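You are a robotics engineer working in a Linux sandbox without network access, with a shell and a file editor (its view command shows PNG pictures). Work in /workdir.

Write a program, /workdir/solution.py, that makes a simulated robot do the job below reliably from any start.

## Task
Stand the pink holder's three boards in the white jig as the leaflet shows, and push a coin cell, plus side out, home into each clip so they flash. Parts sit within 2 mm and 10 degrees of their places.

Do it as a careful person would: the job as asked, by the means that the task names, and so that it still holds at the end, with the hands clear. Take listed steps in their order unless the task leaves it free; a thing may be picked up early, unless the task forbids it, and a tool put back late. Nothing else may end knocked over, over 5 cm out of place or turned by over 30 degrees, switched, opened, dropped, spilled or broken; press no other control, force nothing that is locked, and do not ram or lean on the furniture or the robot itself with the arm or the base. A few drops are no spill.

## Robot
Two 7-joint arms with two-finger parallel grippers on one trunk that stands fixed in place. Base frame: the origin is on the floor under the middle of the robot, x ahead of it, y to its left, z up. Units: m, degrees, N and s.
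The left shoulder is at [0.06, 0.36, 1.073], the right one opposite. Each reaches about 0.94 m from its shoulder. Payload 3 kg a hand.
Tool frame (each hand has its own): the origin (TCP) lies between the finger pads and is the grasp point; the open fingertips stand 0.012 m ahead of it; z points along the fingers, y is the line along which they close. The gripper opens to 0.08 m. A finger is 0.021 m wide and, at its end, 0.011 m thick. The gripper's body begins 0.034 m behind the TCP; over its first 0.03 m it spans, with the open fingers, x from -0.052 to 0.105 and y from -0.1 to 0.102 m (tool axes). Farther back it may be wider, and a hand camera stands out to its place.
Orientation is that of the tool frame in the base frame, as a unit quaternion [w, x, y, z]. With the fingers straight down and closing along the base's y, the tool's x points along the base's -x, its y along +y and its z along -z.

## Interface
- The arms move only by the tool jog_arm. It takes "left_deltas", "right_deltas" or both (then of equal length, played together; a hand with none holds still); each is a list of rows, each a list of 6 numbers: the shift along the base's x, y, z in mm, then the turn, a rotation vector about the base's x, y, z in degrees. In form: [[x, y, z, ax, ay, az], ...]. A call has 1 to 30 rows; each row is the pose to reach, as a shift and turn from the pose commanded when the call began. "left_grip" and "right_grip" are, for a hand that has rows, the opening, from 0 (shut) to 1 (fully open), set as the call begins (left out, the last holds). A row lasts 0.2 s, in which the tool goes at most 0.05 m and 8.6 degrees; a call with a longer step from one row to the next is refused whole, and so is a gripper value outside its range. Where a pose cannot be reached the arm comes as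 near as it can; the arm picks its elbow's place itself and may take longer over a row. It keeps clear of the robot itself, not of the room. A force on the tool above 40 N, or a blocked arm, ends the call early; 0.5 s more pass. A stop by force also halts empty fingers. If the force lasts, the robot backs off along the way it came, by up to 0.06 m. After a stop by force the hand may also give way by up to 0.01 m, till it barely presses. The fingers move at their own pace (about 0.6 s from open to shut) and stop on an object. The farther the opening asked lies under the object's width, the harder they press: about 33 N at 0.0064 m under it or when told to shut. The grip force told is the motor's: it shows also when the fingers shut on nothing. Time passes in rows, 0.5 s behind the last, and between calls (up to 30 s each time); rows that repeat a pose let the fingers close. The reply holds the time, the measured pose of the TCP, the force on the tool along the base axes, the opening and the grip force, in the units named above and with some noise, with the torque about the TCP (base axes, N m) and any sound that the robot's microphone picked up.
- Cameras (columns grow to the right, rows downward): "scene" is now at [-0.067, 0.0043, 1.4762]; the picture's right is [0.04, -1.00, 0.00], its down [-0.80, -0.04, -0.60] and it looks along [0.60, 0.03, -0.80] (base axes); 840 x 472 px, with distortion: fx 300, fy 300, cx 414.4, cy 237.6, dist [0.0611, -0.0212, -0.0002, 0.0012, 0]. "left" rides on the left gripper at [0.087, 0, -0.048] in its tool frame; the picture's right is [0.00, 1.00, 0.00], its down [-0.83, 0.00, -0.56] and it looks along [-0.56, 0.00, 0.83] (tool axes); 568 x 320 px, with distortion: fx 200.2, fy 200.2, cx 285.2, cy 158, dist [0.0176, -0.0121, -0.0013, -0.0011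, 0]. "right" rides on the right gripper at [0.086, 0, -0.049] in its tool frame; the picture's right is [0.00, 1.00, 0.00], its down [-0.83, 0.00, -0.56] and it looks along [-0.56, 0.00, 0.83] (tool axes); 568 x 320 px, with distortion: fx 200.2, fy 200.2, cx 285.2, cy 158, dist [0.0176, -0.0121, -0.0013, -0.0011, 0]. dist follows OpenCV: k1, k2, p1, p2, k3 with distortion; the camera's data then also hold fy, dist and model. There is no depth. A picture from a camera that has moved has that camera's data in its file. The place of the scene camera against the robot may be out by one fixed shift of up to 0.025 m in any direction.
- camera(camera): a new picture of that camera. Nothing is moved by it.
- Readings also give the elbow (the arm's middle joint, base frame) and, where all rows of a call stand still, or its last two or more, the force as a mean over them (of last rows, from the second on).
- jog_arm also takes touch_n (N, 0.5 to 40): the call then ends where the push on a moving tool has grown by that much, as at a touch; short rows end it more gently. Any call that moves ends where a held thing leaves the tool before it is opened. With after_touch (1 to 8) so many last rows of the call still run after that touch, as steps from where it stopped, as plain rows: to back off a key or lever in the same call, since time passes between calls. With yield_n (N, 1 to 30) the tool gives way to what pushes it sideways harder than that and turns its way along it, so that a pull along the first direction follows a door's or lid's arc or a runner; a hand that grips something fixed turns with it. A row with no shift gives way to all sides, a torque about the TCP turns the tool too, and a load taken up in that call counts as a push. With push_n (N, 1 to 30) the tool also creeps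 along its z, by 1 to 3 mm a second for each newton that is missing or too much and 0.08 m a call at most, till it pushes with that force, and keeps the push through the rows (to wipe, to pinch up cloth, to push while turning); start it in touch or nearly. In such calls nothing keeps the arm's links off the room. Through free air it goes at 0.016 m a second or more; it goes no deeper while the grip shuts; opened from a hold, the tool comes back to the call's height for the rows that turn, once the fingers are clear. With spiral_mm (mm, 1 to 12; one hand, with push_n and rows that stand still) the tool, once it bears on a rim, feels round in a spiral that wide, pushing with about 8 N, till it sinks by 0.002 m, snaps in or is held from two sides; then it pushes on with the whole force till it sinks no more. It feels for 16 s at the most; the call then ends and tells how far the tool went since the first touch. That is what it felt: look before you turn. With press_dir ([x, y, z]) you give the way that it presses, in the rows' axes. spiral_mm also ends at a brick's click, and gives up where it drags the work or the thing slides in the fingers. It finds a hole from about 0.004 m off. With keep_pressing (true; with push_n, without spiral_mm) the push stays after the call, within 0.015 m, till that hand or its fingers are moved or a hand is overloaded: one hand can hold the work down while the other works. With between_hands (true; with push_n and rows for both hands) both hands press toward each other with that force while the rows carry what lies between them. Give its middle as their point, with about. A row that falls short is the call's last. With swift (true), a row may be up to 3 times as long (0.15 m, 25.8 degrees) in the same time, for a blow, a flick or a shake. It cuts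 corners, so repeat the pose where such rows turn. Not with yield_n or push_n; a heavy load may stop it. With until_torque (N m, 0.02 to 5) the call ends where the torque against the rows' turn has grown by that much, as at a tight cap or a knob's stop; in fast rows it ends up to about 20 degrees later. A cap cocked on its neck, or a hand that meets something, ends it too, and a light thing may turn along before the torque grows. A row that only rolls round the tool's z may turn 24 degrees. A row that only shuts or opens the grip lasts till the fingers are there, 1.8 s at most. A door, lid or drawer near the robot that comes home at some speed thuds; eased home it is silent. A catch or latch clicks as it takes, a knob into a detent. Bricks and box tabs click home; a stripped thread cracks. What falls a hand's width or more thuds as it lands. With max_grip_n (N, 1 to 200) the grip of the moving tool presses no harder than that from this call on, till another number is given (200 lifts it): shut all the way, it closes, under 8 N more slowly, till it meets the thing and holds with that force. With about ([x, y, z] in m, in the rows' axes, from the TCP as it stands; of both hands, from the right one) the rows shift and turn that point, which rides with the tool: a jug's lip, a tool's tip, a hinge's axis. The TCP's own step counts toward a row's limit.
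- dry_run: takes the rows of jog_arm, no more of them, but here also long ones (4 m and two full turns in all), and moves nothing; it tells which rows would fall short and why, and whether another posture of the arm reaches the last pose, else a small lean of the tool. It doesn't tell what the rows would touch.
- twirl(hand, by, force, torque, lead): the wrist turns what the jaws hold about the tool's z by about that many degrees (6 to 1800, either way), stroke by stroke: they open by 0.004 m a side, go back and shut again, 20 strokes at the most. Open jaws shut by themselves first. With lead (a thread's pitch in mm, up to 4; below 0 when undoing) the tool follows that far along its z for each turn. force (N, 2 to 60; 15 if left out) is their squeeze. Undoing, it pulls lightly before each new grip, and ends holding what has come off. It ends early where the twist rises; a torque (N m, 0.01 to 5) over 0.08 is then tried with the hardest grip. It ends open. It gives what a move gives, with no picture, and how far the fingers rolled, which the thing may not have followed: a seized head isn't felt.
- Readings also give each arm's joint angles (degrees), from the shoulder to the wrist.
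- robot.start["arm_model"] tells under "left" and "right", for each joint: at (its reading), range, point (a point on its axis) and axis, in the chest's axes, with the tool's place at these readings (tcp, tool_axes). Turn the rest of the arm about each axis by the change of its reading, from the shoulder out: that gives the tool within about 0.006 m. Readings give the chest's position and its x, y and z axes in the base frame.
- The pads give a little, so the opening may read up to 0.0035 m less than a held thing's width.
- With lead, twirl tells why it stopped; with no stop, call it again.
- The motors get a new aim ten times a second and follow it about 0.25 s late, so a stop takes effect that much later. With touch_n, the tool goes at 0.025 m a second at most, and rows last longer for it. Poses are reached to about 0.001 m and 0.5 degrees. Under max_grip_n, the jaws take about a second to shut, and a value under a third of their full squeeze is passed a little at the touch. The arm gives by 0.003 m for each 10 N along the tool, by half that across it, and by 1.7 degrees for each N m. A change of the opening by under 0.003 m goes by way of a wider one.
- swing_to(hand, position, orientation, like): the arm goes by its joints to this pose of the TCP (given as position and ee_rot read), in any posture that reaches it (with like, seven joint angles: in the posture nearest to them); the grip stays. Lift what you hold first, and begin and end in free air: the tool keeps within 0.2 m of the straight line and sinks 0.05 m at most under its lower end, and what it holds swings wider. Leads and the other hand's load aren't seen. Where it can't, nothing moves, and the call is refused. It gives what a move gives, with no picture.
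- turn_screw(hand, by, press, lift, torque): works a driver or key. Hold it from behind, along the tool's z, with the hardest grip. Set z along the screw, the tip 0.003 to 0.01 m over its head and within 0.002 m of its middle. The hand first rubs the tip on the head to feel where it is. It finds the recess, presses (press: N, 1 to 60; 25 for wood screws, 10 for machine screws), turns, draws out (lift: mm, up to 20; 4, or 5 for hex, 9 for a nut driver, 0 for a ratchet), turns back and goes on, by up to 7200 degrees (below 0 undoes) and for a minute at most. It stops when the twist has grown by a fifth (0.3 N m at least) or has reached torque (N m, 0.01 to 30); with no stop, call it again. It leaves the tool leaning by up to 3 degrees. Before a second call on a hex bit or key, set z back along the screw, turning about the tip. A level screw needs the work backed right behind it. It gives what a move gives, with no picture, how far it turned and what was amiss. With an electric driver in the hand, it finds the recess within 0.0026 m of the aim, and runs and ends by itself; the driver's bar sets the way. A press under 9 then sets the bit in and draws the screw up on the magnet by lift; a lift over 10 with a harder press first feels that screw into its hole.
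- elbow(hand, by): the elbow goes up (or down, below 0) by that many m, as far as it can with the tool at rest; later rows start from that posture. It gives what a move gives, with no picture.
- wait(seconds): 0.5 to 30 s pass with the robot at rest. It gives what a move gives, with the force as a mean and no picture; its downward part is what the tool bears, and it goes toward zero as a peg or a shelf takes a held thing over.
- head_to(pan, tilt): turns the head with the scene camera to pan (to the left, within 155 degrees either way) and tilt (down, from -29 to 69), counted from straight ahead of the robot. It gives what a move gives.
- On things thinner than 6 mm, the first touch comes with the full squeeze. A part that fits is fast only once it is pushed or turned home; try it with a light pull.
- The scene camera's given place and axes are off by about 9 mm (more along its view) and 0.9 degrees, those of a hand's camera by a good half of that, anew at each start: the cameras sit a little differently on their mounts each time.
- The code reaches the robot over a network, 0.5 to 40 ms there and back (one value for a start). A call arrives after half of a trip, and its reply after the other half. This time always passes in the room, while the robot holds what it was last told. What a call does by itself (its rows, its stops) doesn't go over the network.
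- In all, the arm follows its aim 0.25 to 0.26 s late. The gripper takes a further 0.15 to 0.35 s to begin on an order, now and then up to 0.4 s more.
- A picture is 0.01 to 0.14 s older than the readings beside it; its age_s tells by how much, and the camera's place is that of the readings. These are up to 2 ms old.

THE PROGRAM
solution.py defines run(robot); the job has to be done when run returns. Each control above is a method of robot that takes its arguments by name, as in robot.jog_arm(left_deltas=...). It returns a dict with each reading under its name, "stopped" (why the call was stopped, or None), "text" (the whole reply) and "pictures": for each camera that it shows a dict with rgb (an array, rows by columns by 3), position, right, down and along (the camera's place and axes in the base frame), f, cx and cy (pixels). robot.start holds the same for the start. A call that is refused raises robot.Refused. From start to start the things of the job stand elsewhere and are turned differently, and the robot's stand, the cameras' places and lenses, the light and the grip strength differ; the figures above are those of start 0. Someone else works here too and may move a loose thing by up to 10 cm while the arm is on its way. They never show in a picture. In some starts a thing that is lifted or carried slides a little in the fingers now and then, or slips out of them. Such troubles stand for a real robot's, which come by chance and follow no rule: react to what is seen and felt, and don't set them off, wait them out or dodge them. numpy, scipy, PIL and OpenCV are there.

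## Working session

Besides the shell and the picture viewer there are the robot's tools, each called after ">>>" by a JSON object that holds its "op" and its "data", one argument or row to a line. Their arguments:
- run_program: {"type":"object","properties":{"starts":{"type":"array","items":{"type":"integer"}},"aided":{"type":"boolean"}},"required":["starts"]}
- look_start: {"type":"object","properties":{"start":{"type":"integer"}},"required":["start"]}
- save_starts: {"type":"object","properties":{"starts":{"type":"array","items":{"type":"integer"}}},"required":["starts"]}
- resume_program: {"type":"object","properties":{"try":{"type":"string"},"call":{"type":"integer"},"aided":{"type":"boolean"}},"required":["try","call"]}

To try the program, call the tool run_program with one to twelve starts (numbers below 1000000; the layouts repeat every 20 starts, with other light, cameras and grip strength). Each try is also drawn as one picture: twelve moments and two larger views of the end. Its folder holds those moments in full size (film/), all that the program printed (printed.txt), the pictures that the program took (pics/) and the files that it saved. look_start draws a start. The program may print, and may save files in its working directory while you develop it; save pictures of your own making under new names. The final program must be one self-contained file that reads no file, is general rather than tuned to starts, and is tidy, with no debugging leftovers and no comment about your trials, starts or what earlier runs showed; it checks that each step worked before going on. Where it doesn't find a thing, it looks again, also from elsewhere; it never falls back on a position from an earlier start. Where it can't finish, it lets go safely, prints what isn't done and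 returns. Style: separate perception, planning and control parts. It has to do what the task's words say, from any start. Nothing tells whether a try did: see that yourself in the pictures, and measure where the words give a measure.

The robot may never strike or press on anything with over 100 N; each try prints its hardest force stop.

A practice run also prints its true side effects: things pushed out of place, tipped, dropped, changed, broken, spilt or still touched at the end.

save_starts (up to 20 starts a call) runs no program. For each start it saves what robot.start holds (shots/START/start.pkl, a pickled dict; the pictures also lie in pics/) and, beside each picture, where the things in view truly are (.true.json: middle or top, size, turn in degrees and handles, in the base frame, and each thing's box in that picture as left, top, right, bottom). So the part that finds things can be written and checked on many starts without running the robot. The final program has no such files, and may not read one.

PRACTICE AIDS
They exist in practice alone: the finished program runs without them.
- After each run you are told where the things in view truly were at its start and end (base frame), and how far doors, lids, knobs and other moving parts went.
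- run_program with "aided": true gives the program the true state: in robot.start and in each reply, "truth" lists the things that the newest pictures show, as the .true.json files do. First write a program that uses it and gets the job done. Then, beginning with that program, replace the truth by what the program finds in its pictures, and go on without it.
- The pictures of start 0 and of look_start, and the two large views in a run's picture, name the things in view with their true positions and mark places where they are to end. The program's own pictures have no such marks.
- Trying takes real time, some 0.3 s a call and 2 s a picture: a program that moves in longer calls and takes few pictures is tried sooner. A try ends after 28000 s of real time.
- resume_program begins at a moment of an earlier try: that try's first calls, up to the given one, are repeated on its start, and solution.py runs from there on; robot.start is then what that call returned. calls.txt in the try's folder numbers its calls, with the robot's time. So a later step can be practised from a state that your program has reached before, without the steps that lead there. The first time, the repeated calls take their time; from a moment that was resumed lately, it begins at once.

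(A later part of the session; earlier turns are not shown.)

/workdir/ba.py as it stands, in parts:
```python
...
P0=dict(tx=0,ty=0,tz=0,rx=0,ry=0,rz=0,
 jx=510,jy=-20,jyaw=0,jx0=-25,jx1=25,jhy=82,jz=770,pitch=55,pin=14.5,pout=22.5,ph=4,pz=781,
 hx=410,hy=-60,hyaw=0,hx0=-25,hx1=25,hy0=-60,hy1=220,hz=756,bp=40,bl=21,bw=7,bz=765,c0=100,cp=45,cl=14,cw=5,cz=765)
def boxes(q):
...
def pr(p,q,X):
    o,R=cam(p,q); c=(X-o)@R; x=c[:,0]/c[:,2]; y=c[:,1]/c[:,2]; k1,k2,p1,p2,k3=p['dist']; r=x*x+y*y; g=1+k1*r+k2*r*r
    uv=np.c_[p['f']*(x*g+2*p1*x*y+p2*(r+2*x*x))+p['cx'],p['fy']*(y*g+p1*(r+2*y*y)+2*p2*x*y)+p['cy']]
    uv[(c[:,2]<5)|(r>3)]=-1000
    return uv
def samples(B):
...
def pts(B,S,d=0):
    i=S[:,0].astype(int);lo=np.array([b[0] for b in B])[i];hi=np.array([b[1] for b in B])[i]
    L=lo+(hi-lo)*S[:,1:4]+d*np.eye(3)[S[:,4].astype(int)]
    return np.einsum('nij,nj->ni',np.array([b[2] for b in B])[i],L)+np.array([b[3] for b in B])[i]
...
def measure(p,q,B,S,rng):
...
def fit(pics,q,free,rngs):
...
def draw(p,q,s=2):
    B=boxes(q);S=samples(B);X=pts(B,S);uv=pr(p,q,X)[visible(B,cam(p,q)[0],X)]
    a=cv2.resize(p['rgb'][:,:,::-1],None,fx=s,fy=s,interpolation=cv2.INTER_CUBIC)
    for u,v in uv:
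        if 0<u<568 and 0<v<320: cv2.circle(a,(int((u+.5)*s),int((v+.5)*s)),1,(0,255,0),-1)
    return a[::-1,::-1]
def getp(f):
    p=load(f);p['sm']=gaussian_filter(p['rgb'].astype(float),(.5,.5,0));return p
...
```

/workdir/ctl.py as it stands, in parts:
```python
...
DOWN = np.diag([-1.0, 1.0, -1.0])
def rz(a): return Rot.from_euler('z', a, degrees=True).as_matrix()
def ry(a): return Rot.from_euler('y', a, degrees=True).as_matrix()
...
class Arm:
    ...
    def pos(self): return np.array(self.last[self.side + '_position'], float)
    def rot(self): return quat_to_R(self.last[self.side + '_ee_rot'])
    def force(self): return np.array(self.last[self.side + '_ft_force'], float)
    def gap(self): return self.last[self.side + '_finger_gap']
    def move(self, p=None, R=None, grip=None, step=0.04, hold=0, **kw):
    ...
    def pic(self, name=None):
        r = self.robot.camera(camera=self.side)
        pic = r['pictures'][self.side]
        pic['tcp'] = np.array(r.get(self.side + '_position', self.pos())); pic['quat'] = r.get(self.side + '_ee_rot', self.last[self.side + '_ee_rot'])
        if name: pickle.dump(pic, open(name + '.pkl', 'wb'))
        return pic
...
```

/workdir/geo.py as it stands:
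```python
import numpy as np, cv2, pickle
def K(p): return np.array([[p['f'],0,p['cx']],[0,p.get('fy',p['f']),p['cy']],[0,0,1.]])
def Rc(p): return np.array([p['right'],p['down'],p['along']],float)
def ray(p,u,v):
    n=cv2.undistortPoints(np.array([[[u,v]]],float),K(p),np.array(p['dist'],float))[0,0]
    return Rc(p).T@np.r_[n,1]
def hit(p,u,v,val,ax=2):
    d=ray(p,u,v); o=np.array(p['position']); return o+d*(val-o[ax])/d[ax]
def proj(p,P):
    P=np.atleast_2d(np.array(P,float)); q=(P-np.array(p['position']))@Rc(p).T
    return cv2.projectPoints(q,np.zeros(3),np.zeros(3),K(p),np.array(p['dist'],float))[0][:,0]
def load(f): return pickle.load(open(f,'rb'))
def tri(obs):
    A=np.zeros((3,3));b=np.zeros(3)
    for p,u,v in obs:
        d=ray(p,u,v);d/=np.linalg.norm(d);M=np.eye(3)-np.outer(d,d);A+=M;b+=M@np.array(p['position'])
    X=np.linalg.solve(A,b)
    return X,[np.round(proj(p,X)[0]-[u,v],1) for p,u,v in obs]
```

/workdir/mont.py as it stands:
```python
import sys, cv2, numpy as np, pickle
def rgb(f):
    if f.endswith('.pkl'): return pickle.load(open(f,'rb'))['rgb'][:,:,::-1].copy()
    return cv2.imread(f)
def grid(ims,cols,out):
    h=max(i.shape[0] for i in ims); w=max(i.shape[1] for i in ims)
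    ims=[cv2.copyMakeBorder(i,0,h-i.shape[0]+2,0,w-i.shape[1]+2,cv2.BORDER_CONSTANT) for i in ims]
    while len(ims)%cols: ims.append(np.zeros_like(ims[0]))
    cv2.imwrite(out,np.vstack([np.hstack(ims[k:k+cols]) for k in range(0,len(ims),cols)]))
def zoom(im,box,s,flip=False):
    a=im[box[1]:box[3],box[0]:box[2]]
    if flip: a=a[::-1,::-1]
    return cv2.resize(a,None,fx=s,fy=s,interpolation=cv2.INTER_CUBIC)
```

View /workdir/tmp/a.png

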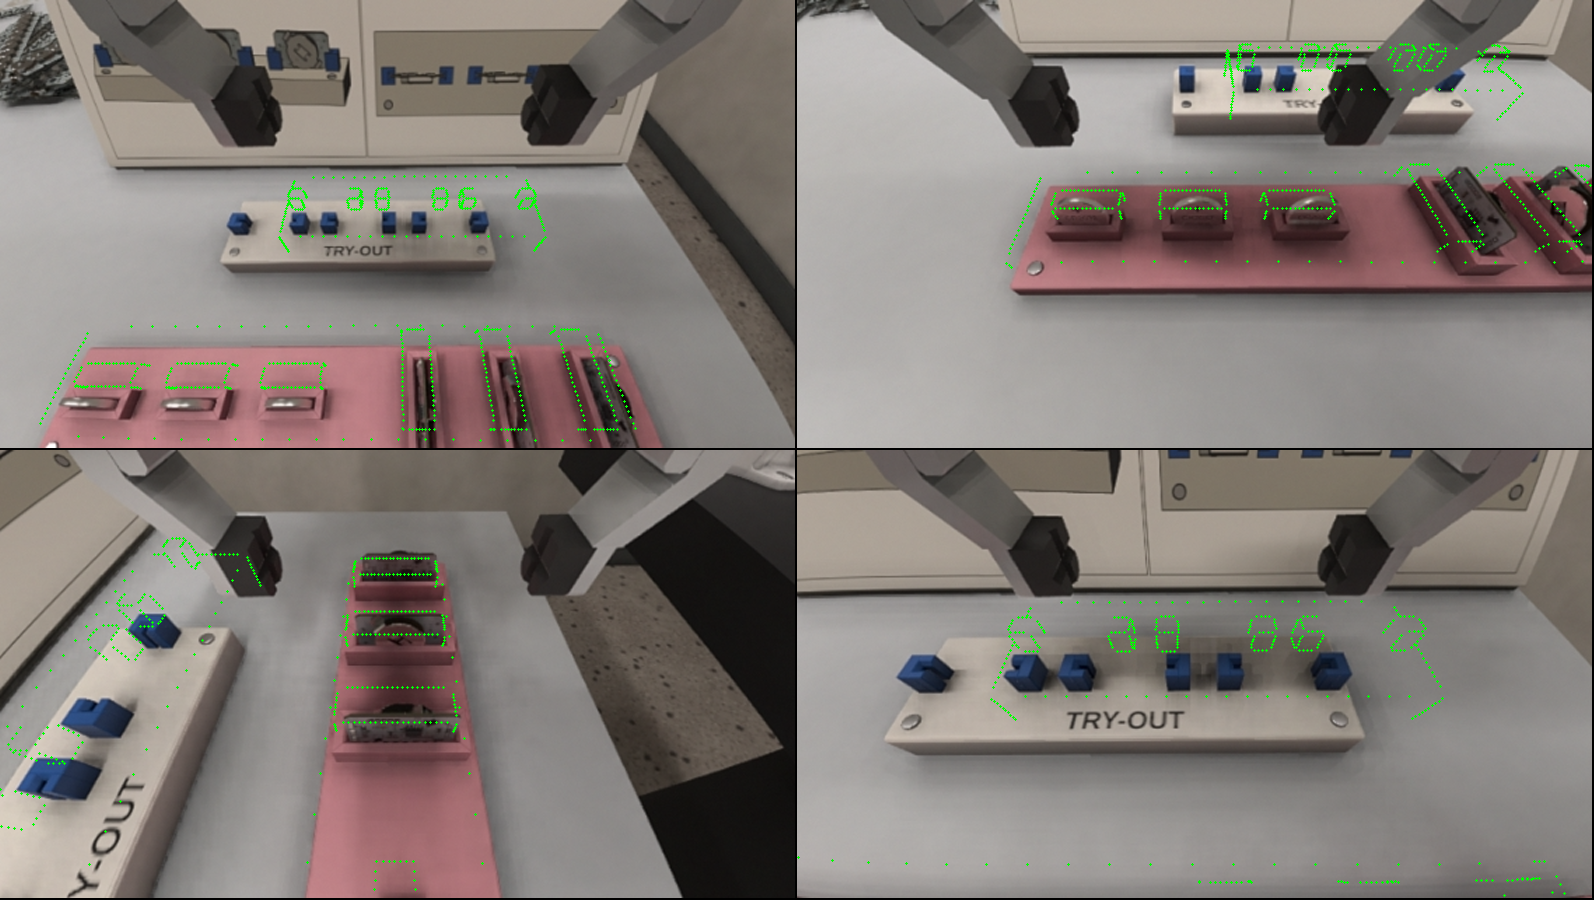

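```bash
cd /workdir; cat > ba2.py <<'EOF'
from ba import *
import json,warnings; warnings.simplefilter('ignore')
pics=[getp('runs/002_start0/%s.pkl'%n) for n in ['over','cells','boardsL','jig','jig2','boards']]+[getp('runs/003_start0/%s.pkl'%n) for n in 'c0 c1 bt b1 b0back cside cback j0 j1 j2 j3 j4 j5 j6 b2 b0'.split()]
def blobs(p):
    a=p['rgb'].astype(float); m=((a[...,2]>1.35*a[...,0]+4)).astype('uint8')
    n,l,st,c=cv2.connectedComponentsWithStats(m)
    return np.array([c[i] for i in range(1,n) if st[i,4]>60 and st[i,0]>0 and st[i,1]>0 and st[i,0]+st[i,2]<568]).reshape(-1,2)
q=dict(P0,jy=15,tz=0,ty=8)
def posts(q): return np.array([b[2]@(b[0]+b[1])/2+b[3] for b in boxes(q)[1:7]])
Bl=[blobs(p) for p in pics]
free='tx ty tz rx ry rz jx jy jyaw pz pitch pin'.split()
for it,th in enumerate((22,12,6,4)):
    M=[]
    for p,b in zip(pics,Bl):
        uv=pr(p,q,posts(q)); D=np.linalg.norm(uv[:,None]-b[None],axis=2) if len(b) else np.full((6,1),1e3)
        i=np.where(D.min(1)<th)[0]; M.append((i,b[D.argmin(1)[i]]))
    def res(x):
        qq={**q,**dict(zip(free,x))};X=posts(qq)
        return np.concatenate([(pr(p,qq,X[i])-b).ravel() for p,(i,b) in zip(pics,M)]+[np.array(x[3:6])*2])
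    r=least_squares(res,[q[k] for k in free],loss='soft_l1'); q.update(zip(free,r.x)); print(len(r.fun),np.median(abs(r.fun)),{k:round(float(q[k]),2) for k in free})
json.dump(q,open('tmp/q0.json','w'))
grid([draw(p,q,1.4) for p in pics[:4]],2,'tmp/a.png')
EOF
python3 ba2.py
```

```text
143 0.3988447137537037 {'tx': 2.36, 'ty': 7.1, 'tz': 7.8, 'rx': -0.51, 'ry': -0.1, 'rz': 0.26, 'jx': 505.29, 'jy': 15.06, 'jyaw': -0.05, 'pz': 771.37, 'pitch': 56.09, 'pin': 15.31}
137 0.3289155047840495 {'tx': 2.31, 'ty': 6.8, 'tz': 8.23, 'rx': -0.49, 'ry': -0.08, 'rz': 0.27, 'jx': 505.15, 'jy': 15.04, 'jyaw': -0.07, 'pz': 770.54, 'pitch': 56.12, 'pin': 15.14}
131 0.3208511429960481 {'tx': 2.3, 'ty': 6.84, 'tz': 8.26, 'rx': -0.46, 'ry': -0.1, 'rz': 0.29, 'jx': 505.16, 'jy': 15.0, 'jyaw': -0.09, 'pz': 770.49, 'pitch': 56.12, 'pin': 15.09}
127 0.3163483580715365 {'tx': 2.32, 'ty': 6.7, 'tz': 8.43, 'rx': -0.48, 'ry': -0.09, 'rz': 0.28, 'jx': 505.2, 'jy': 15.02, 'jyaw': -0.07, 'pz': 770.07, 'pitch': 56.15, 'pin': 15.07}
```

View /workdir/tmp/a.png

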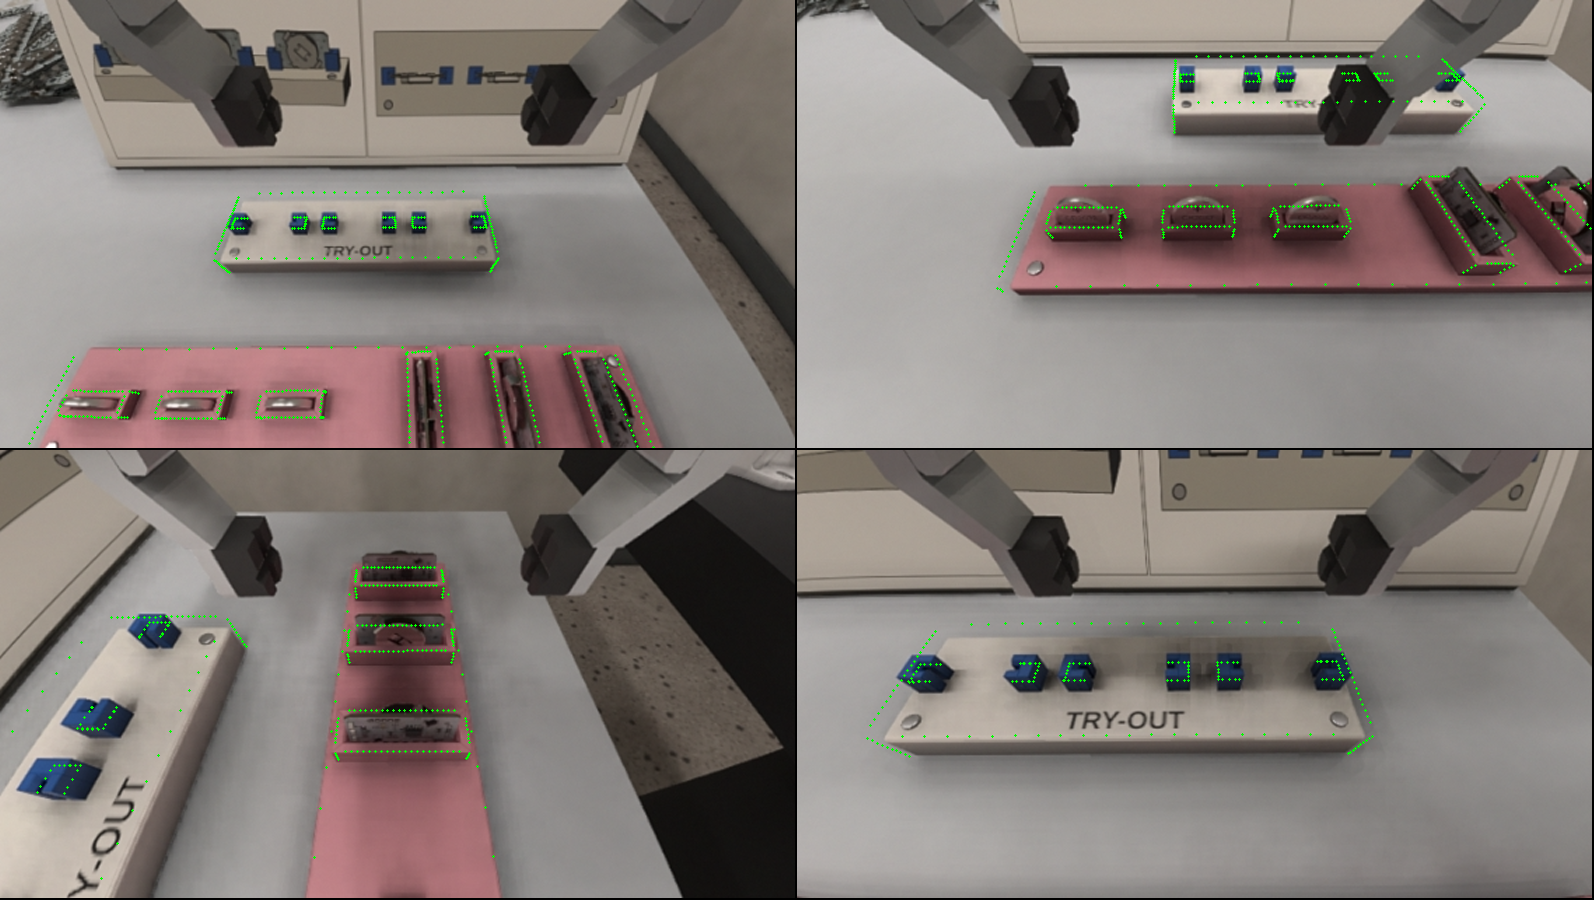

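```bash
cd /workdir; cat > ba3.py <<'EOF'
from ba import *
import json,warnings; warnings.simplefilter('ignore')
pics=[getp('runs/002_start0/%s.pkl'%n) for n in ['over','cells','boardsL','jig','jig2','boards']]+[getp('runs/003_start0/%s.pkl'%n) for n in 'c0 c1 bt b1 b0back cside cback j0 j1 j2 j3 j4 j5 j6 b2 b0'.split()]
q=json.load(open('tmp/q0.json')); q.update(jz=765,pz=775,pin=15,pout=23,pitch=56,jx0=-25,jx1=22,hy1=213,hz=755,jhy=83)
q=fit(pics,q,[k for k in q if k not in 'tx ty tz rx ry rz jx jy jyaw hx hy hyaw pitch bp cp c0'.split()],[6,4])
q=fit(pics,q,list(q),[3,2,1.5,1.5,1.2])
print({k:round(float(q[k]),2) for k in q})
json.dump(q,open('tmp/q1.json','w'))
grid([draw(pics[i],q,2)[160:,170:970] for i in (3,1,13,14)],2,'tmp/a.png')
EOF
time python3 ba3.py
```

```text
6 5894 0.696
4 5600 0.499
3 5470 0.336
2 5322 0.263
1.5 5163 0.228
1.5 5174 0.226
1.2 4955 0.206
{'tx': 2.14, 'ty': 7.77, 'tz': 7.0, 'rx': -0.45, 'ry': -0.02, 'rz': 0.29, 'jx': 505.33, 'jy': 14.99, 'jyaw': -0.01, 'jx0': -23.82, 'jx1': 23.28, 'jhy': 82.24, 'jz': 765.77, 'pitch': 56.17, 'pin': 14.41, 'pout': 23.01, 'ph': 4.91, 'pz': 776.19, 'hx': 410.16, 'hy': -60.06, 'hyaw': 0.05, 'hx0': -25.85, 'hx1': 25.58, 'hy0': -55.69, 'hy1': 214.93, 'hz': 757.46, 'bp': 40.04, 'bl': 21.66, 'bw': 7.41, 'bz': 766.77, 'c0': 100.12, 'cp': 45.02, 'cl': 14.18, 'cw': 5.89, 'cz': 765.08}
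real	0m21.214s
user	0m28.477s
sys	0m0.293s
```

View /workdir/tmp/a.png

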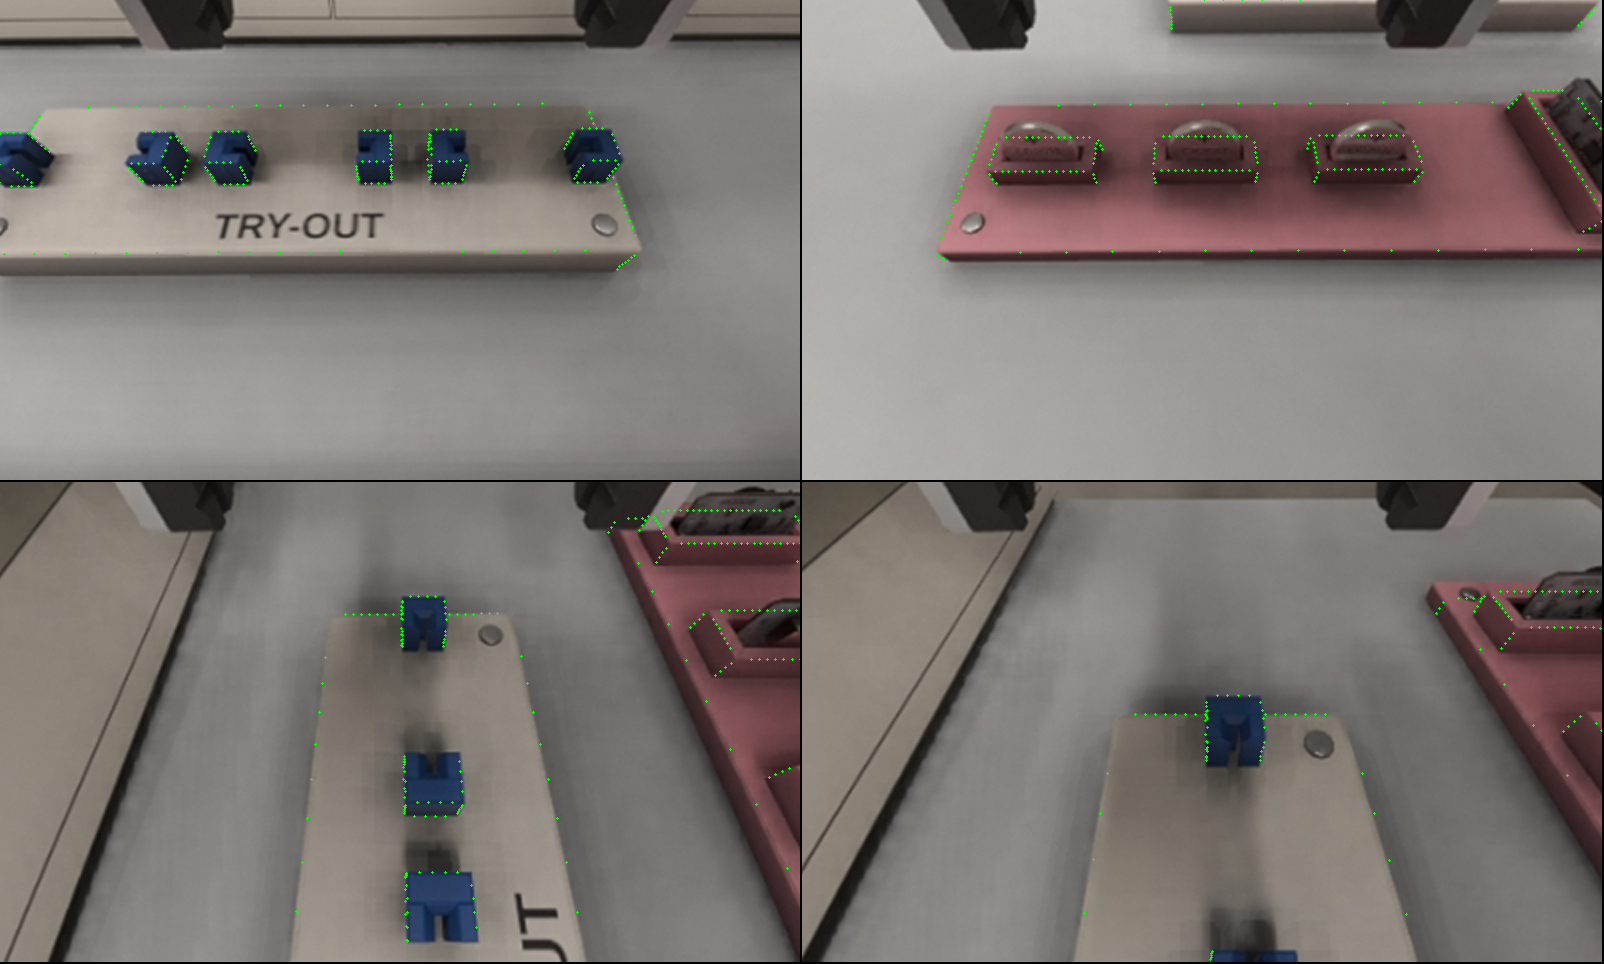

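```bash
cd /workdir; sed -i "s/uv=np.c_\[p\['f'\]\*(x\*g+2\*p1\*x\*y+p2\*(r+2\*x\*x))+p\['cx'\],p\['fy'\]\*(y\*g+p1\*(r+2\*y\*y)+2\*p2\*x\*y)+p\['cy'\]\]/g=g+q.get('k1',0)*r*.01+q.get('k2',0)*r*r*.01; uv=np.c_[(p['f']+q.get('df',0))*(x*g+2*p1*x*y+p2*(r+2*x*x))+p['cx']+q.get('dcx',0),(p['fy']+q.get('df',0)+q.get('dfy',0))*(y*g+p1*(r+2*y*y)+2*p2*x*y)+p['cy']+q.get('dcy',0)]/" ba.py
cat > ba4.py <<'EOF'
from ba import *
import json,warnings; warnings.simplefilter('ignore')
pics=[getp('runs/002_start0/%s.pkl'%n) for n in ['over','cells','boardsL','jig','jig2','boards']]+[getp('runs/003_start0/%s.pkl'%n) for n in 'c0 c1 bt b1 b0back cside cback j0 j1 j2 j3 j4 j5 j6 b2 b0'.split()]
q=json.load(open('tmp/q1.json')); q.update(hy0=-65)
q=fit(pics,q,list(q),[2,1.5,1.5])
print({k:round(float(q[k]),2) for k in q})
q.update(df=0,dcx=0,dcy=0)
q=fit(pics,q,list(q),[2,1.5,1.5])
print({k:round(float(q[k]),2) for k in q})
json.dump(q,open('tmp/q2.json','w'))
q.update(k1=0,k2=0,dfy=0)
q=fit(pics,q,list(q),[1.5,1.5])
print({k:round(float(q[k]),2) for k in q})
B=boxes(q);S=samples(B);X=pts(B,S)
for p in pics:
    i,uv,n,w=measure(p,q,B,S,1.5); r=((pr(p,q,X[i])-uv)*n).sum(1)
    s=least_squares(lambda x:(r-n@x)*w,[0,0],loss='cauchy',f_scale=.3)
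    print(len(r),np.median(abs(r)).round(2),s.x.round(2),p['age_s'])
EOF
time python3 ba4.py
```

```text
2 5374 0.241
1.5 5235 0.225
1.5 5234 0.225
{'tx': 2.15, 'ty': 7.77, 'tz': 6.99, 'rx': -0.45, 'ry': -0.02, 'rz': 0.28, 'jx': 505.34, 'jy': 14.99, 'jyaw': -0.0, 'jx0': -23.79, 'jx1': 23.28, 'jhy': 82.28, 'jz': 765.74, 'pitch': 56.17, 'pin': 14.4, 'pout': 23.01, 'ph': 4.9, 'pz': 776.2, 'hx': 410.16, 'hy': -60.07, 'hyaw': 0.05, 'hx0': -25.84, 'hx1': 25.58, 'hy0': -64.31, 'hy1': 214.89, 'hz': 757.49, 'bp': 40.05, 'bl': 21.66, 'bw': 7.43, 'bz': 766.78, 'c0': 100.12, 'cp': 45.02, 'cl': 14.18, 'cw': 5.89, 'cz': 765.08}
2 5373 0.235
1.5 5266 0.221
1.5 5254 0.219
{'tx': 2.1, 'ty': 7.7, 'tz': 7.32, 'rx': -0.27, 'ry': -0.07, 'rz': 0.28, 'jx': 505.35, 'jy': 15.01, 'jyaw': -0.02, 'jx0': -23.82, 'jx1': 23.28, 'jhy': 82.31, 'jz': 765.75, 'pitch': 56.17, 'pin': 14.4, 'pout': 23.01, 'ph': 4.88, 'pz': 776.21, 'hx': 410.15, 'hy': -60.06, 'hyaw': 0.04, 'hx0': -25.84, 'hx1': 25.56, 'hy0': -64.37, 'hy1': 214.92, 'hz': 757.52, 'bp': 40.06, 'bl': 21.65, 'bw': 7.43, 'bz': 766.81, 'c0': 100.14, 'cp': 45.0, 'cl': 14.17, 'cw': 5.9, 'cz': 765.09, 'df': -0.64, 'dcx': -0.29, 'dcy': -0.82}
1.5 5240 0.219
1.5 5245 0.22
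{'tx': 2.11, 'ty': 7.6, 'tz': 7.41, 'rx': -0.25, 'ry': -0.07, 'rz': 0.28, 'jx': 505.35, 'jy': 15.01, 'jyaw': -0.02, 'jx0': -23.84, 'jx1': 23.28, 'jhy': 82.31, 'jz': 765.72, 'pitch': 56.17, 'pin': 14.39, 'pout': 23.01, 'ph': 4.88, 'pz': 776.15, 'hx': 410.16, 'hy': -60.06, 'hyaw': 0.04, 'hx0': -25.83, 'hx1': 25.54, 'hy0': -64.4, 'hy1': 214.9, 'hz': 757.52, 'bp': 40.05, 'bl': 21.64, 'bw': 7.42, 'bz': 766.76, 'c0': 100.15, 'cp': 44.99, 'cl': 14.16, 'cw': 5.9, 'cz': 765.06, 'df': -0.57, 'dcx': -0.3, 'dcy': -1.06, 'k1': -0.22, 'k2': 0.09, 'dfy': 0.19}
540 0.19 [-0.04  0.04] 0.023
315 0.36 [-0.35  0.31] 0.045
275 0.2 [0.12 0.02] 0.023
236 0.39 [0.5  0.28] 0.038
227 0.22 [0.11 0.06] 0.031
358 0.22 [0.22 0.04] 0.035
285 0.31 [ 0.2  -0.02] 0.04
205 0.5 [ 0.71 -0.33] 0.041
213 0.25 [-0.08 -0.21] 0.023
111 0.52 [-0.25  0.16] 0.035
163 0.34 [-0.33  0.14] 0.036
258 0.29 [-0.29  0.03] 0.048
181 0.2 [-0.01 -0.08] 0.05
210 0.23 [-0.06 -0.03] 0.019
155 0.28 [-0.14  0.19] 0.044
134 0.17 [-0.51  0.06] 0.046
106 0.43 [0.04 0.45] 0.048
127 0.34 [ 0.38 -0.34] 0.045
260 0.26 [-0.07 -0.28] 0.036
192 0.19 [-0.07 -0.09] 0.041
368 0.34 [ 0.18 -0.07] 0.032
326 0.5 [-0.26 -0.54] 0.033
real	0m21.994s
user	0m27.788s
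sys	0m0.174s
```

```bash
cd /workdir; cat > rect.py <<'EOF'
from ba import *
import json
Q=json.load(open('tmp/q2.json'))
def rect(p,q,o,ex,ey,xr,yr,s=20,gam=0.6,step=5,label=''):
    xs=np.arange(xr[0],xr[1],1/s);ys=np.arange(yr[1],yr[0],-1/s)
    X=np.array(o)+xs[None,:,None]*np.array(ex)+ys[:,None,None]*np.array(ey)
    uv=pr(p,q,X.reshape(-1,3)).reshape(len(ys),len(xs),2).astype('float32')
    a=cv2.remap(np.ascontiguousarray(p['rgb'][:,:,::-1]),uv[...,0],uv[...,1],cv2.INTER_CUBIC)
    a=np.clip((a/255.)**gam*280,0,255).astype('uint8')
    for x in range(int(np.ceil(xr[0])),int(xr[1])+1):
        u=int((x-xr[0])*s); cv2.line(a,(u,0),(u,10 if x%step==0 else 4),(0,0,255),1)
        if x%step==0:
            cv2.putText(a,str(x),(u+2,20),0,.4,(0,0,255),1)
            for y in range(int(np.ceil(yr[0]/step))*step,int(yr[1])+1,step): cv2.drawMarker(a,(u,int((yr[1]-y)*s)),(0,255,0),cv2.MARKER_CROSS,5,1)
    for y in range(int(np.ceil(yr[0])),int(yr[1])+1):
        v=int((yr[1]-y)*s); cv2.line(a,(0,v),(10 if y%step==0 else 4,v),(0,0,255),1)
        if y%step==0: cv2.putText(a,str(y),(12,v+4),0,.4,(0,0,255),1)
    cv2.putText(a,label,(30,a.shape[0]-8),0,.6,(0,255,255),2)
    return a
EOF
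python3 -c "
from rect import *
d='runs/003_start0/'
g=load(d+'g2.pkl');t=g['tcp']*1000;print(t,g['quat'])
b=load(d+'b1.pkl');bt=load(d+'bt.pkl')
grid([rect(g,Q,t+[-17,0,0],[0,-1,0],[0,0,1],(-12,12),(-28,8),label='x=-17'),rect(g,Q,t+[-10.5,0,0],[0,-1,0],[0,0,1],(-16,16),(-28,8),label='x=-10.5'),
rect(bt,Q,[410,-60,779],[0,-1,0],[1,0,0],(-10,10),(-12,24),label='top')],3,'tmp/a.png')
"
```

```text
[409.8 -19.4 850.1] [0.0, -0.002, 1.0, 0.001]
```

View /workdir/tmp/a.png

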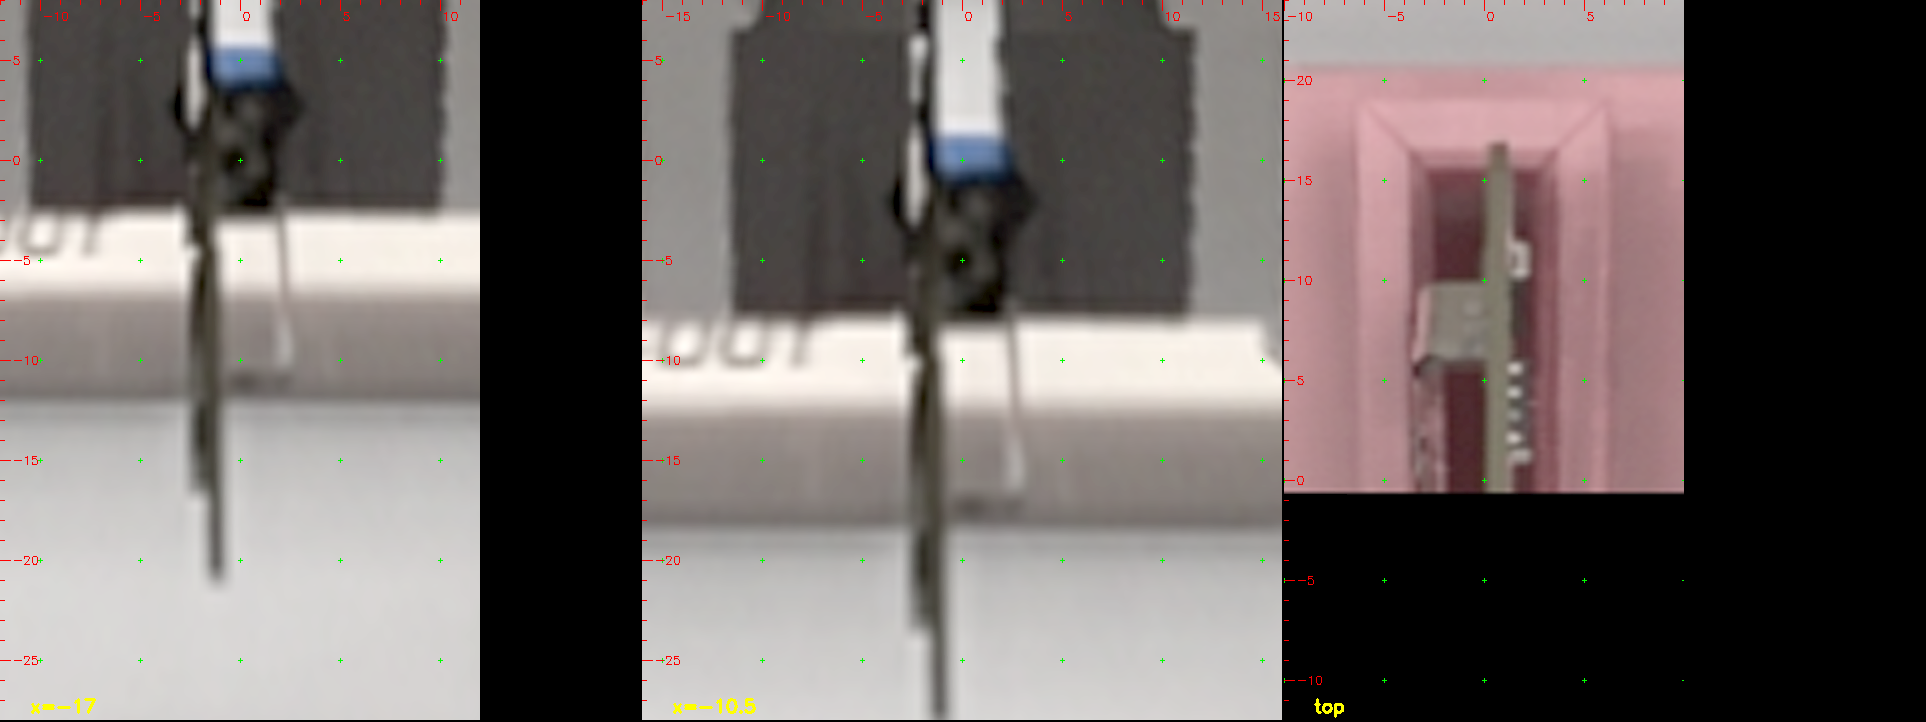

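```bash
cd /workdir; cat ctl.py > solution.py; cat >> solution.py <<'EOF'

np.set_printoptions(precision=2, suppress=True, linewidth=200)
def err(A, p, R): return (A.pos() - p) * 1000, Rot.from_matrix(A.rot() @ R.T).as_rotvec(degrees=True)
def settle(A, p, R, n=3, tag=''):
    p = np.array(p)
    for i in range(n):
        e, r = err(A, p, R); print(' ', tag, 'err', e, r, 'cmd-', (A.p - p) * 1000)
        if np.abs(e).max() < 0.11 and np.abs(r).max() < 0.15: return
        A.move(A.p - e / 1000, Rot.from_rotvec(-r, degrees=True).as_matrix() @ A.R, hold=1)
    print(' ', tag, 'final', *err(A, p, R))
def st(A, tag):
    l = A.last
    print(tag, 't', l['time'], 'pos', A.pos() * 1000, 'cmd', A.p * 1000, 'F', np.array(l.get('right_mean force', A.force())), 'M', l['right_moment'], 'gap', A.gap(), l['right_finger_force'], l['stopped'], [x for x in l['text'].split('\n') if 'sound' in x or 'heard' in x])
def tr(A, i):
    r = A.robot.camera(camera='right')
    for t in r['truth']:
        if t['name'] in i: print('    ', t['name'], t['centre'], t['yaw'], t['tilt'], t['foot_top_z'])

def run(robot):
    L = Arm(robot, 'left'); A = Arm(robot, 'right')
    L.move([0.42, 0.55, 1.05])
    A.move([0.45, -0.1, 0.95], rz(90) @ DOWN)
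    R90 = rz(90) @ DOWN
    p = np.array([0.505, 0.015, 0.80])
    A.move(p, grip=0.0)
    for i in range(4):
        print(err(A, p, R90)); A.last = robot.wait(seconds=0.5)
    for d in [0.2, 0.2, 0.2, -0.2, -0.2, -0.2, 1, -1]:
        A.move(A.p + np.array([d, d, d]) / 1000, hold=1); print(d, *err(A, A.p, R90))
    settle(A, p, R90)
    A.move([0.505, 0.015, 0.782], step=0.005, hold=2); st(A, 'above')
    for i in range(9):
        A.move(A.p - [0, 0, 0.001], hold=2); st(A, 'down')
        if abs(A.force()[2]) > 6: break
    A.pic('touch')
    A.move([0.505, 0.015, 0.84])
    R180 = rz(179) @ DOWN
    A.move([0.41, -0.02, 0.83], R180, grip=0.2)
    A.pic('pre')
    p = np.array([0.41, -0.02, 0.7795]); R180 = rz(180) @ DOWN
    A.move(p + [0, 0, 0.012], R180, hold=1); settle(A, p + [0, 0, 0.012], R180)
    A.move(A.p - [0, 0, 0.012], step=0.005, hold=1); settle(A, p, R180)
    A.move(grip=0.0, hold=4); st(A, 'gripped')
    A.move([0.41, -0.02, 0.82], step=0.01, hold=1); st(A, 'lifted'); A.pic('held0')
    p = np.array([0.5052 - 0.0013, 0.071, 0.7875 + 0.012])
    A.move(p + [0, 0, 0.02], R90)
    A.move(p, step=0.005, hold=1); settle(A, p, R90); A.pic('held1'); tr(A, ['flasher board'])
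    for i in range(14):
        A.move(A.p - [0, 0, 0.001], hold=2); st(A, 'ins')
        if abs(A.force()[2]) > 7: break
    A.pic('in')
    A.move(grip=0.2, hold=4); st(A, 'open')
    A.move(A.p + [0, 0, 0.02], step=0.005, hold=2); A.pic('after'); tr(A, ['flasher board'])
    A.move(grip=1.0, hold=2)
    A.move([0.505, 0.071 + 0.05, 0.80], hold=3); A.pic('top')
    A.move([0.505, 0.071, 0.83])
    A.move([0.52, 0.071, 0.83], ry(-20) @ DOWN)
    A.move([0.53, 0.071, 0.804], hold=3); A.pic('front')
    A.move([0.5, 0.071, 0.85], DOWN); tr(A, ['flasher board', 'leaflet'])
EOF
```

```text
(no output)
```

>>> {"op": "run_program", "data": {
  "starts": [0],
  "aided": true
}}

```text
start 0: the program ran to its end; ended at 84 s after 76 calls; force stops 0; side effects: none; picture: runs/004_start0/film.png
truly, at the start (base frame, m): flasher board middle [0.41, -0.02, 0.768], turned 0.0 degrees; fresh coin cell middle [0.41, 0.13, 0.768], turned -90.0 degrees; flasher board middle [0.41, -0.06, 0.768], turned -180.0 degrees; fresh coin cell middle [0.41, 0.085, 0.768], turned -90.0 degrees; flasher board middle [0.41, -0.1, 0.768], turned 0.0 degrees; fresh coin cell middle [0.41, 0.04, 0.768], turned -90.0 degrees; leaflet middle [0.671, 0.015, 0.883], turned -90.0 degrees; strip of 14 circuit boards middle [0.822, 0.264, 0.753], turned -93.0 degrees; strip of 13 circuit boards middle [0.816, 0.333, 0.777], turned 74.0 degrees; strip of 11 circuit boards middle [0.795, 0.368, 0.774], turned 87.0 degrees; strip of 13 circuit boards middle [0.837, 0.304, 0.765], turned -94.0 degrees; strip of 13 circuit boards middle [0.835, 0.293, 0.759], turned 88.0 degrees; strip of 14 circuit boards middle [0.829, 0.34, 0.766], turned -91.0 degrees; strip of 14 circuit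 boards middle [0.843, 0.3, 0.753], turned -92.0 degrees; strip of 14 circuit boards middle [0.84, 0.335, 0.759], turned 91.0 degrees; strip of 14 circuit boards middle [0.821, 0.369, 0.762], turned 94.0 degrees
truly, at the end (base frame, m): flasher board middle [0.503, 0.071, 0.776], turned -90.0 degrees; fresh coin cell middle [0.41, 0.13, 0.768], turned -90.0 degrees; flasher board middle [0.41, -0.06, 0.768], turned -180.0 degrees; fresh coin cell middle [0.41, 0.085, 0.768], turned -90.0 degrees; flasher board middle [0.41, -0.1, 0.768], turned 0.0 degrees; fresh coin cell middle [0.41, 0.04, 0.768], turned -90.0 degrees; leaflet middle [0.671, 0.015, 0.883], turned -90.0 degrees; plug charger middle [0.615, 0.585, 0.762], turned 105.0 degrees; strip of 14 circuit boards middle [0.822, 0.264, 0.753], turned -93.0 degrees; strip of 13 circuit boards middle [0.835, 0.293, 0.759], turned 88.0 degrees; strip of 13 circuit boards middle [0.816, 0.333, 0.777], turned 74.0 degrees; strip of 13 circuit boards middle [0.837, 0.304, 0.765], turned -94.0 degrees; strip of 14 circuit boards middle [0.843, 0.3, 0.753], turned -92.0 degrees; strip of 11 circuit boards middle [0.795, 0.368, 0.774], turned 87.0 degrees; strip of 14 circuit boards middle [0.829, 0.34, 0.766], turned -91.0 degrees; strip of 14 circuit boards middle [0.84, 0.335, 0.759], turned 91.0 degrees

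   err [ 0.1 -0.5  0.1] [0.   0.   0.16] cmd- [-0.1 -0.3 -0.3]
   final [0.2 0.1 0.1] [0.   0.   0.16]
     flasher board [0.504, 0.071, 0.789] -90.0 89 [0.778, 0.799]
     flasher board [0.41, -0.1, 0.768] 0.0 92 [0.758, 0.779]
ins t 54.8 pos [503.8  70.5 798.7] cmd [503.7  71.2 798.1] F [-0.01 -0.12  0.14] M [0.01, 0.03, 0.01] gap 0.0052 33.0 None []
ins t 55.9 pos [503.8  70.4 797.5] cmd [503.7  71.2 797.1] F [ 0.06  0.21 -0.32] M [0.01, 0.01, 0.01] gap 0.0052 33.2 None []
ins t 57.0 pos [504.   71.1 796.3] cmd [503.7  71.2 796.1] F [ 0.04 -0.26  0.18] M [-0.02, 0.04, 0.01] gap 0.0052 33.3 None []
ins t 58.1 pos [504.2  71.1 795.1] cmd [503.7  71.2 795.1] F [-0.22 -0.07 -0.44] M [0.03, -0.01, 0.0] gap 0.0052 33.0 None []
ins t 59.2 pos [504.1  71.2 794.3] cmd [503.7  71.2 794.1] F [ 0.33 -0.15  0.08] M [-0.03, 0.03, -0.01] gap 0.0052 33.0 None []
ins t 60.4 pos [503.9  71.1 793. ] cmd [503.7  71.2 793.1] F [-0.32 -0.06 -0.19] M [0.0, 0.03, 0.01] gap 0.0052 32.8 None []
ins t 61.5 pos [503.9  71.2 792.3] cmd [503.7  71.2 792.1] F [ 0.32 -0.21 -0.31] M [0.04, 0.0, -0.02] gap 0.0052 32.4 None []
ins t 62.6 pos [503.1  71.  791.2] cmd [503.7  71.2 791.1] F [ 0.78 -0.05 -0.09] M [0.02, -0.01, 0.0] gap 0.0052 33.1 None []
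ins t 63.7 pos [503.1  71.1 790.3] cmd [503.7  71.2 790.1] F [ 0.52 -0.29 -0.1 ] M [-0.01, 0.01, 0.0] gap 0.0052 33.1 None []
ins t 64.8 pos [503.9  71.1 789.1] cmd [503.7  71.2 789.1] F [-0.76  0.06 -0.2 ] M [-0.02, 0.03, 0.0] gap 0.0052 33.2 None []
ins t 65.9 pos [503.9  71.  788.3] cmd [503.7  71.2 788.1] F [-0.4  -0.17 -0.27] M [-0.02, 0.0, 0.02] gap 0.0052 33.2 None []
ins t 67.0 pos [504.1  71.1 787.3] cmd [503.7  71.2 787.1] F [-0.04 -0.19  0.41] M [-0.05, 0.02, 0.0] gap 0.0052 32.8 None []
ins t 68.2 pos [504.1  71.1 787.2] cmd [503.7  71.2 786.1] F [-0.66 -0.62  2.63] M [-0.03, -0.02, -0.02] gap 0.0052 32.9 None []
ins t 69.3 pos [504.1  71.2 787.2] cmd [503.7  71.2 785.1] F [-1.39 -0.64  4.9 ] M [0.01, 0.02, 0.02] gap 0.0052 33.3 None []
open t 71.6 pos [504.   71.1 787.3] cmd [503.7  71.2 785.1] F [-0.26 -0.07 -0.12] M [-0.03, 0.0, -0.01] gap 0.0161 0.1 None []
     flasher board [0.503, 0.071, 0.776] -90.0 95 [0.766, 0.787]
     flasher board [0.41, -0.1, 0.768] 0.0 92 [0.758, 0.779]
     flasher board [0.503, 0.071, 0.776] -90.0 95 [0.766, 0.787]
     flasher board [0.41, -0.06, 0.768] -180.0 92 [0.758, 0.779]
     flasher board [0.41, -0.1, 0.768] 0.0 92 [0.758, 0.779]
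     leaflet [0.671, 0.015, 0.883] -90.0 0 [0.75, 1.015]
```

```bash
cd /workdir; head -48 runs/004_start0/printed.txt | cut -c1-170; cat > ba5.py <<'EOF'
from rect import *
import warnings; warnings.simplefilter('ignore')
d='runs/004_start0/'
names='touch pre held0 held1 in after top front'.split()
pics=[getp(d+n+'.pkl') for n in names]
q=dict(Q,tx=0,ty=0,tz=0,rx=0,ry=0,rz=0,df=0,dcx=0,dcy=0)
q=fit(pics,q,['tx','ty','tz'],[20,14,10,6,4]); q=fit(pics,q,'tx ty tz rx ry rz'.split(),[3,2,1.5,1.5])
print({k:round(float(q[k]),2) for k in 'tx ty tz rx ry rz'.split()})
json.dump(q,open('tmp/qr0.json','w'))
grid([draw(pics[i],q,2)[:440,170:970] for i in (3,5,6,7)],2,'tmp/a.png')
EOF
python3 ba5.py
```

```text
(array([0.1, 0.1, 0.5]), array([-0.08, -0.08,  0.  ]))
(array([ 0. , -0.1,  0.5]), array([-0.08, -0.08,  0.  ]))
(array([ 0. , -0.1,  0.4]), array([-0.08, -0.08,  0.  ]))
(array([ 0. , -0.1,  0.4]), array([-0.08, -0.08,  0.  ]))
0.2 [-0.2 -0.3  0.2] [-0.08 -0.08  0.  ]
0.2 [-0.4 -0.5  0. ] [-0.08 -0.08  0.  ]
0.2 [-0.2 -0.   0. ] [-0.08 -0.08  0.  ]
-0.2 [0.1 0.2 0.2] [-0.08 -0.08  0.  ]
-0.2 [ 0.5  0.4 -0.5] [-0.08 -0.08  0.  ]
-0.2 [-0.2 -0.5 -0.3] [-0.08 -0.08  0.  ]
1 [ 0.1 -0.3 -0.1] [-0.08 -0.08  0.  ]
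-1 [ 0.2 -0.2 -0.1] [-0.08 -0.08  0.  ]
   err [ 0.2 -0.2 -0.1] [-0.08 -0.08  0.  ] cmd- [0. 0. 0.]
   err [ 0.2 -0.1  0. ] [-0.08 -0.08  0.  ] cmd- [-0.2  0.2  0.1]
   err [ 0.2 -0.1  0. ] [-0.08 -0.08  0.  ] cmd- [-0.4  0.3  0.1]
   final [-0.8  0.7  0. ] [0.32 0.32 0.16]
above t 23.2 pos [505.2  14.9 781.7] cmd [505.  15. 782.] F [ 0.06 -0.08  0.15] M [-0.01, 0.01, -0.01] gap 0.0 26.3 None []
down t 24.3 pos [505.3  14.9 781. ] cmd [505.  15. 781.] F [ 0.11 -0.22  0.07] M [0.0, -0.03, 0.03] gap 0.0 25.3 None []
down t 25.4 pos [505.4  15.  779.7] cmd [505.  15. 780.] F [-0.14  0.08  0.18] M [0.04, 0.01, -0.01] gap 0.0 25.7 None []
down t 26.6 pos [505.4  14.8 778.8] cmd [505.  15. 779.] F [-0.42  0.22  0.02] M [-0.04, 0.0, -0.02] gap 0.0 25.8 None []
down t 27.7 pos [505.5  14.8 778. ] cmd [505.  15. 778.] F [-0.39 -0.39  0.79] M [-0.02, 0.01, 0.04] gap 0.0 25.3 None []
down t 28.8 pos [505.5  14.8 778. ] cmd [505.  15. 777.] F [-0.52 -0.36  2.56] M [0.0, -0.02, 0.0] gap 0.0 26.0 None []
down t 29.9 pos [505.5  14.8 777.9] cmd [505.  15. 776.] F [-1.3  -1.23  4.88] M [-0.05, 0.0, -0.02] gap 0.0 25.4 None []
down t 31.0 pos [505.5  14.8 777.9] cmd [505.  15. 775.] F [-1.82 -1.41  7.21] M [-0.11, 0.0, -0.02] gap 0.0 26.1 None []
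   err [ 0.9 -0.8 -0.4] [ 0.11 -0.11  0.  ] cmd- [0. 0. 0.]
   err [-0.2  0.2 -0.4] [ 0.11 -0.11  0.11] cmd- [-0.9  0.8  0.4]
   err [-0.1  0.3  0.8] [-0.23  0.23  0.  ] cmd- [-0.7  0.6  0.8]
   final [ 0.   0.2 -0.2] [-0.23  0.23  0.  ]
   err [-0.7  0.2 -0.2] [-0.23  0.23  0.  ] cmd- [-0.6  0.3 -0. ]
   err [0.2 0.3 0. ] [ 0.34 -0.34  0.  ] cmd- [0.1 0.1 0.2]
   err [ 0.3 -0.4 -0.1] [-0.23  0.23  0.  ] cmd- [-0.1 -0.2  0.2]
   final [-0.5 -0.7  0. ] [ 0.11 -0.11  0.  ]
gripped t 44.5 pos [409.5 -20.2 779.7] cmd [409.6 -19.8 779.8] F [ 0.07  0.59 -0.09] M [-0.02, 0.0, -0.05] gap 0.0052 33.0 None []
lifted t 46.2 pos [409.8 -20.2 819.3] cmd [410. -20. 820.] F [-0.3 -0.2  0.8] M [-0.03, -0.01, 0.02] gap 0.0052 33.6 None []
   err [ 0.2 -0.4  0.2] [0.   0.   0.16] cmd- [0. 0. 0.]
   err [-0.1  0.7  0.1] [ 0.    0.   -0.32] cmd- [-0.2  0.4 -0.2]
   err [ 0.1 -0.5  0.1] [0.   0.   0.16] cmd- [-0.1 -0.3 -0.3]
   final [0.2 0.1 0.1] [0.   0.   0.16]
     flasher board [0.504, 0.071, 0.789] -90.0 89 [0.778, 0.799]
     flasher board [0.41, -0.1, 0.768] 0.0 92 [0.758, 0.779]
ins t 54.8 pos [503.8  70.5 798.7] cmd [503.7  71.2 798.1] F [-0.01 -0.12  0.14] M [0.01, 0.03, 0.01] gap 0.0052 33.0 None []
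ins t 55.9 pos [503.8  70.4 797.5] cmd [503.7  71.2 797.1] F [ 0.06  0.21 -0.32] M [0.01, 0.01, 0.01] gap 0.0052 33.2 None []
ins t 57.0 pos [504.   71.1 796.3] cmd [503.7  71.2 796.1] F [ 0.04 -0.26  0.18] M [-0.02, 0.04, 0.01] gap 0.0052 33.3 None []
ins t 58.1 pos [504.2  71.1 795.1] cmd [503.7  71.2 795.1] F [-0.22 -0.07 -0.44] M [0.03, -0.01, 0.0] gap 0.0052 33.0 None []
ins t 59.2 pos [504.1  71.2 794.3] cmd [503.7  71.2 794.1] F [ 0.33 -0.15  0.08] M [-0.03, 0.03, -0.01] gap 0.0052 33.0 None []
ins t 60.4 pos [503.9  71.1 793. ] cmd [503.7  71.2 793.1] F [-0.32 -0.06 -0.19] M [0.0, 0.03, 0.01] gap 0.0052 32.8 None []
ins t 61.5 pos [503.9  71.2 792.3] cmd [503.7  71.2 792.1] F [ 0.32 -0.21 -0.31] M [0.04, 0.0, -0.02] gap 0.0052 32.4 None []
ins t 62.6 pos [503.1  71.  791.2] cmd [503.7  71.2 791.1] F [ 0.78 -0.05 -0.09] M [0.02, -0.01, 0.0] gap 0.0052 33.1 None []
20 2392 3.744
14 2590 1.512
10 2567 1.236
6 2388 0.841
4 2277 0.612
3 2178 0.463
2 2052 0.379
1.5 1895 0.321
1.5 1882 0.318
{'tx': 2.78, 'ty': -3.81, 'tz': -2.01, 'rx': -0.34, 'ry': 0.56, 'rz': 0.2}
```

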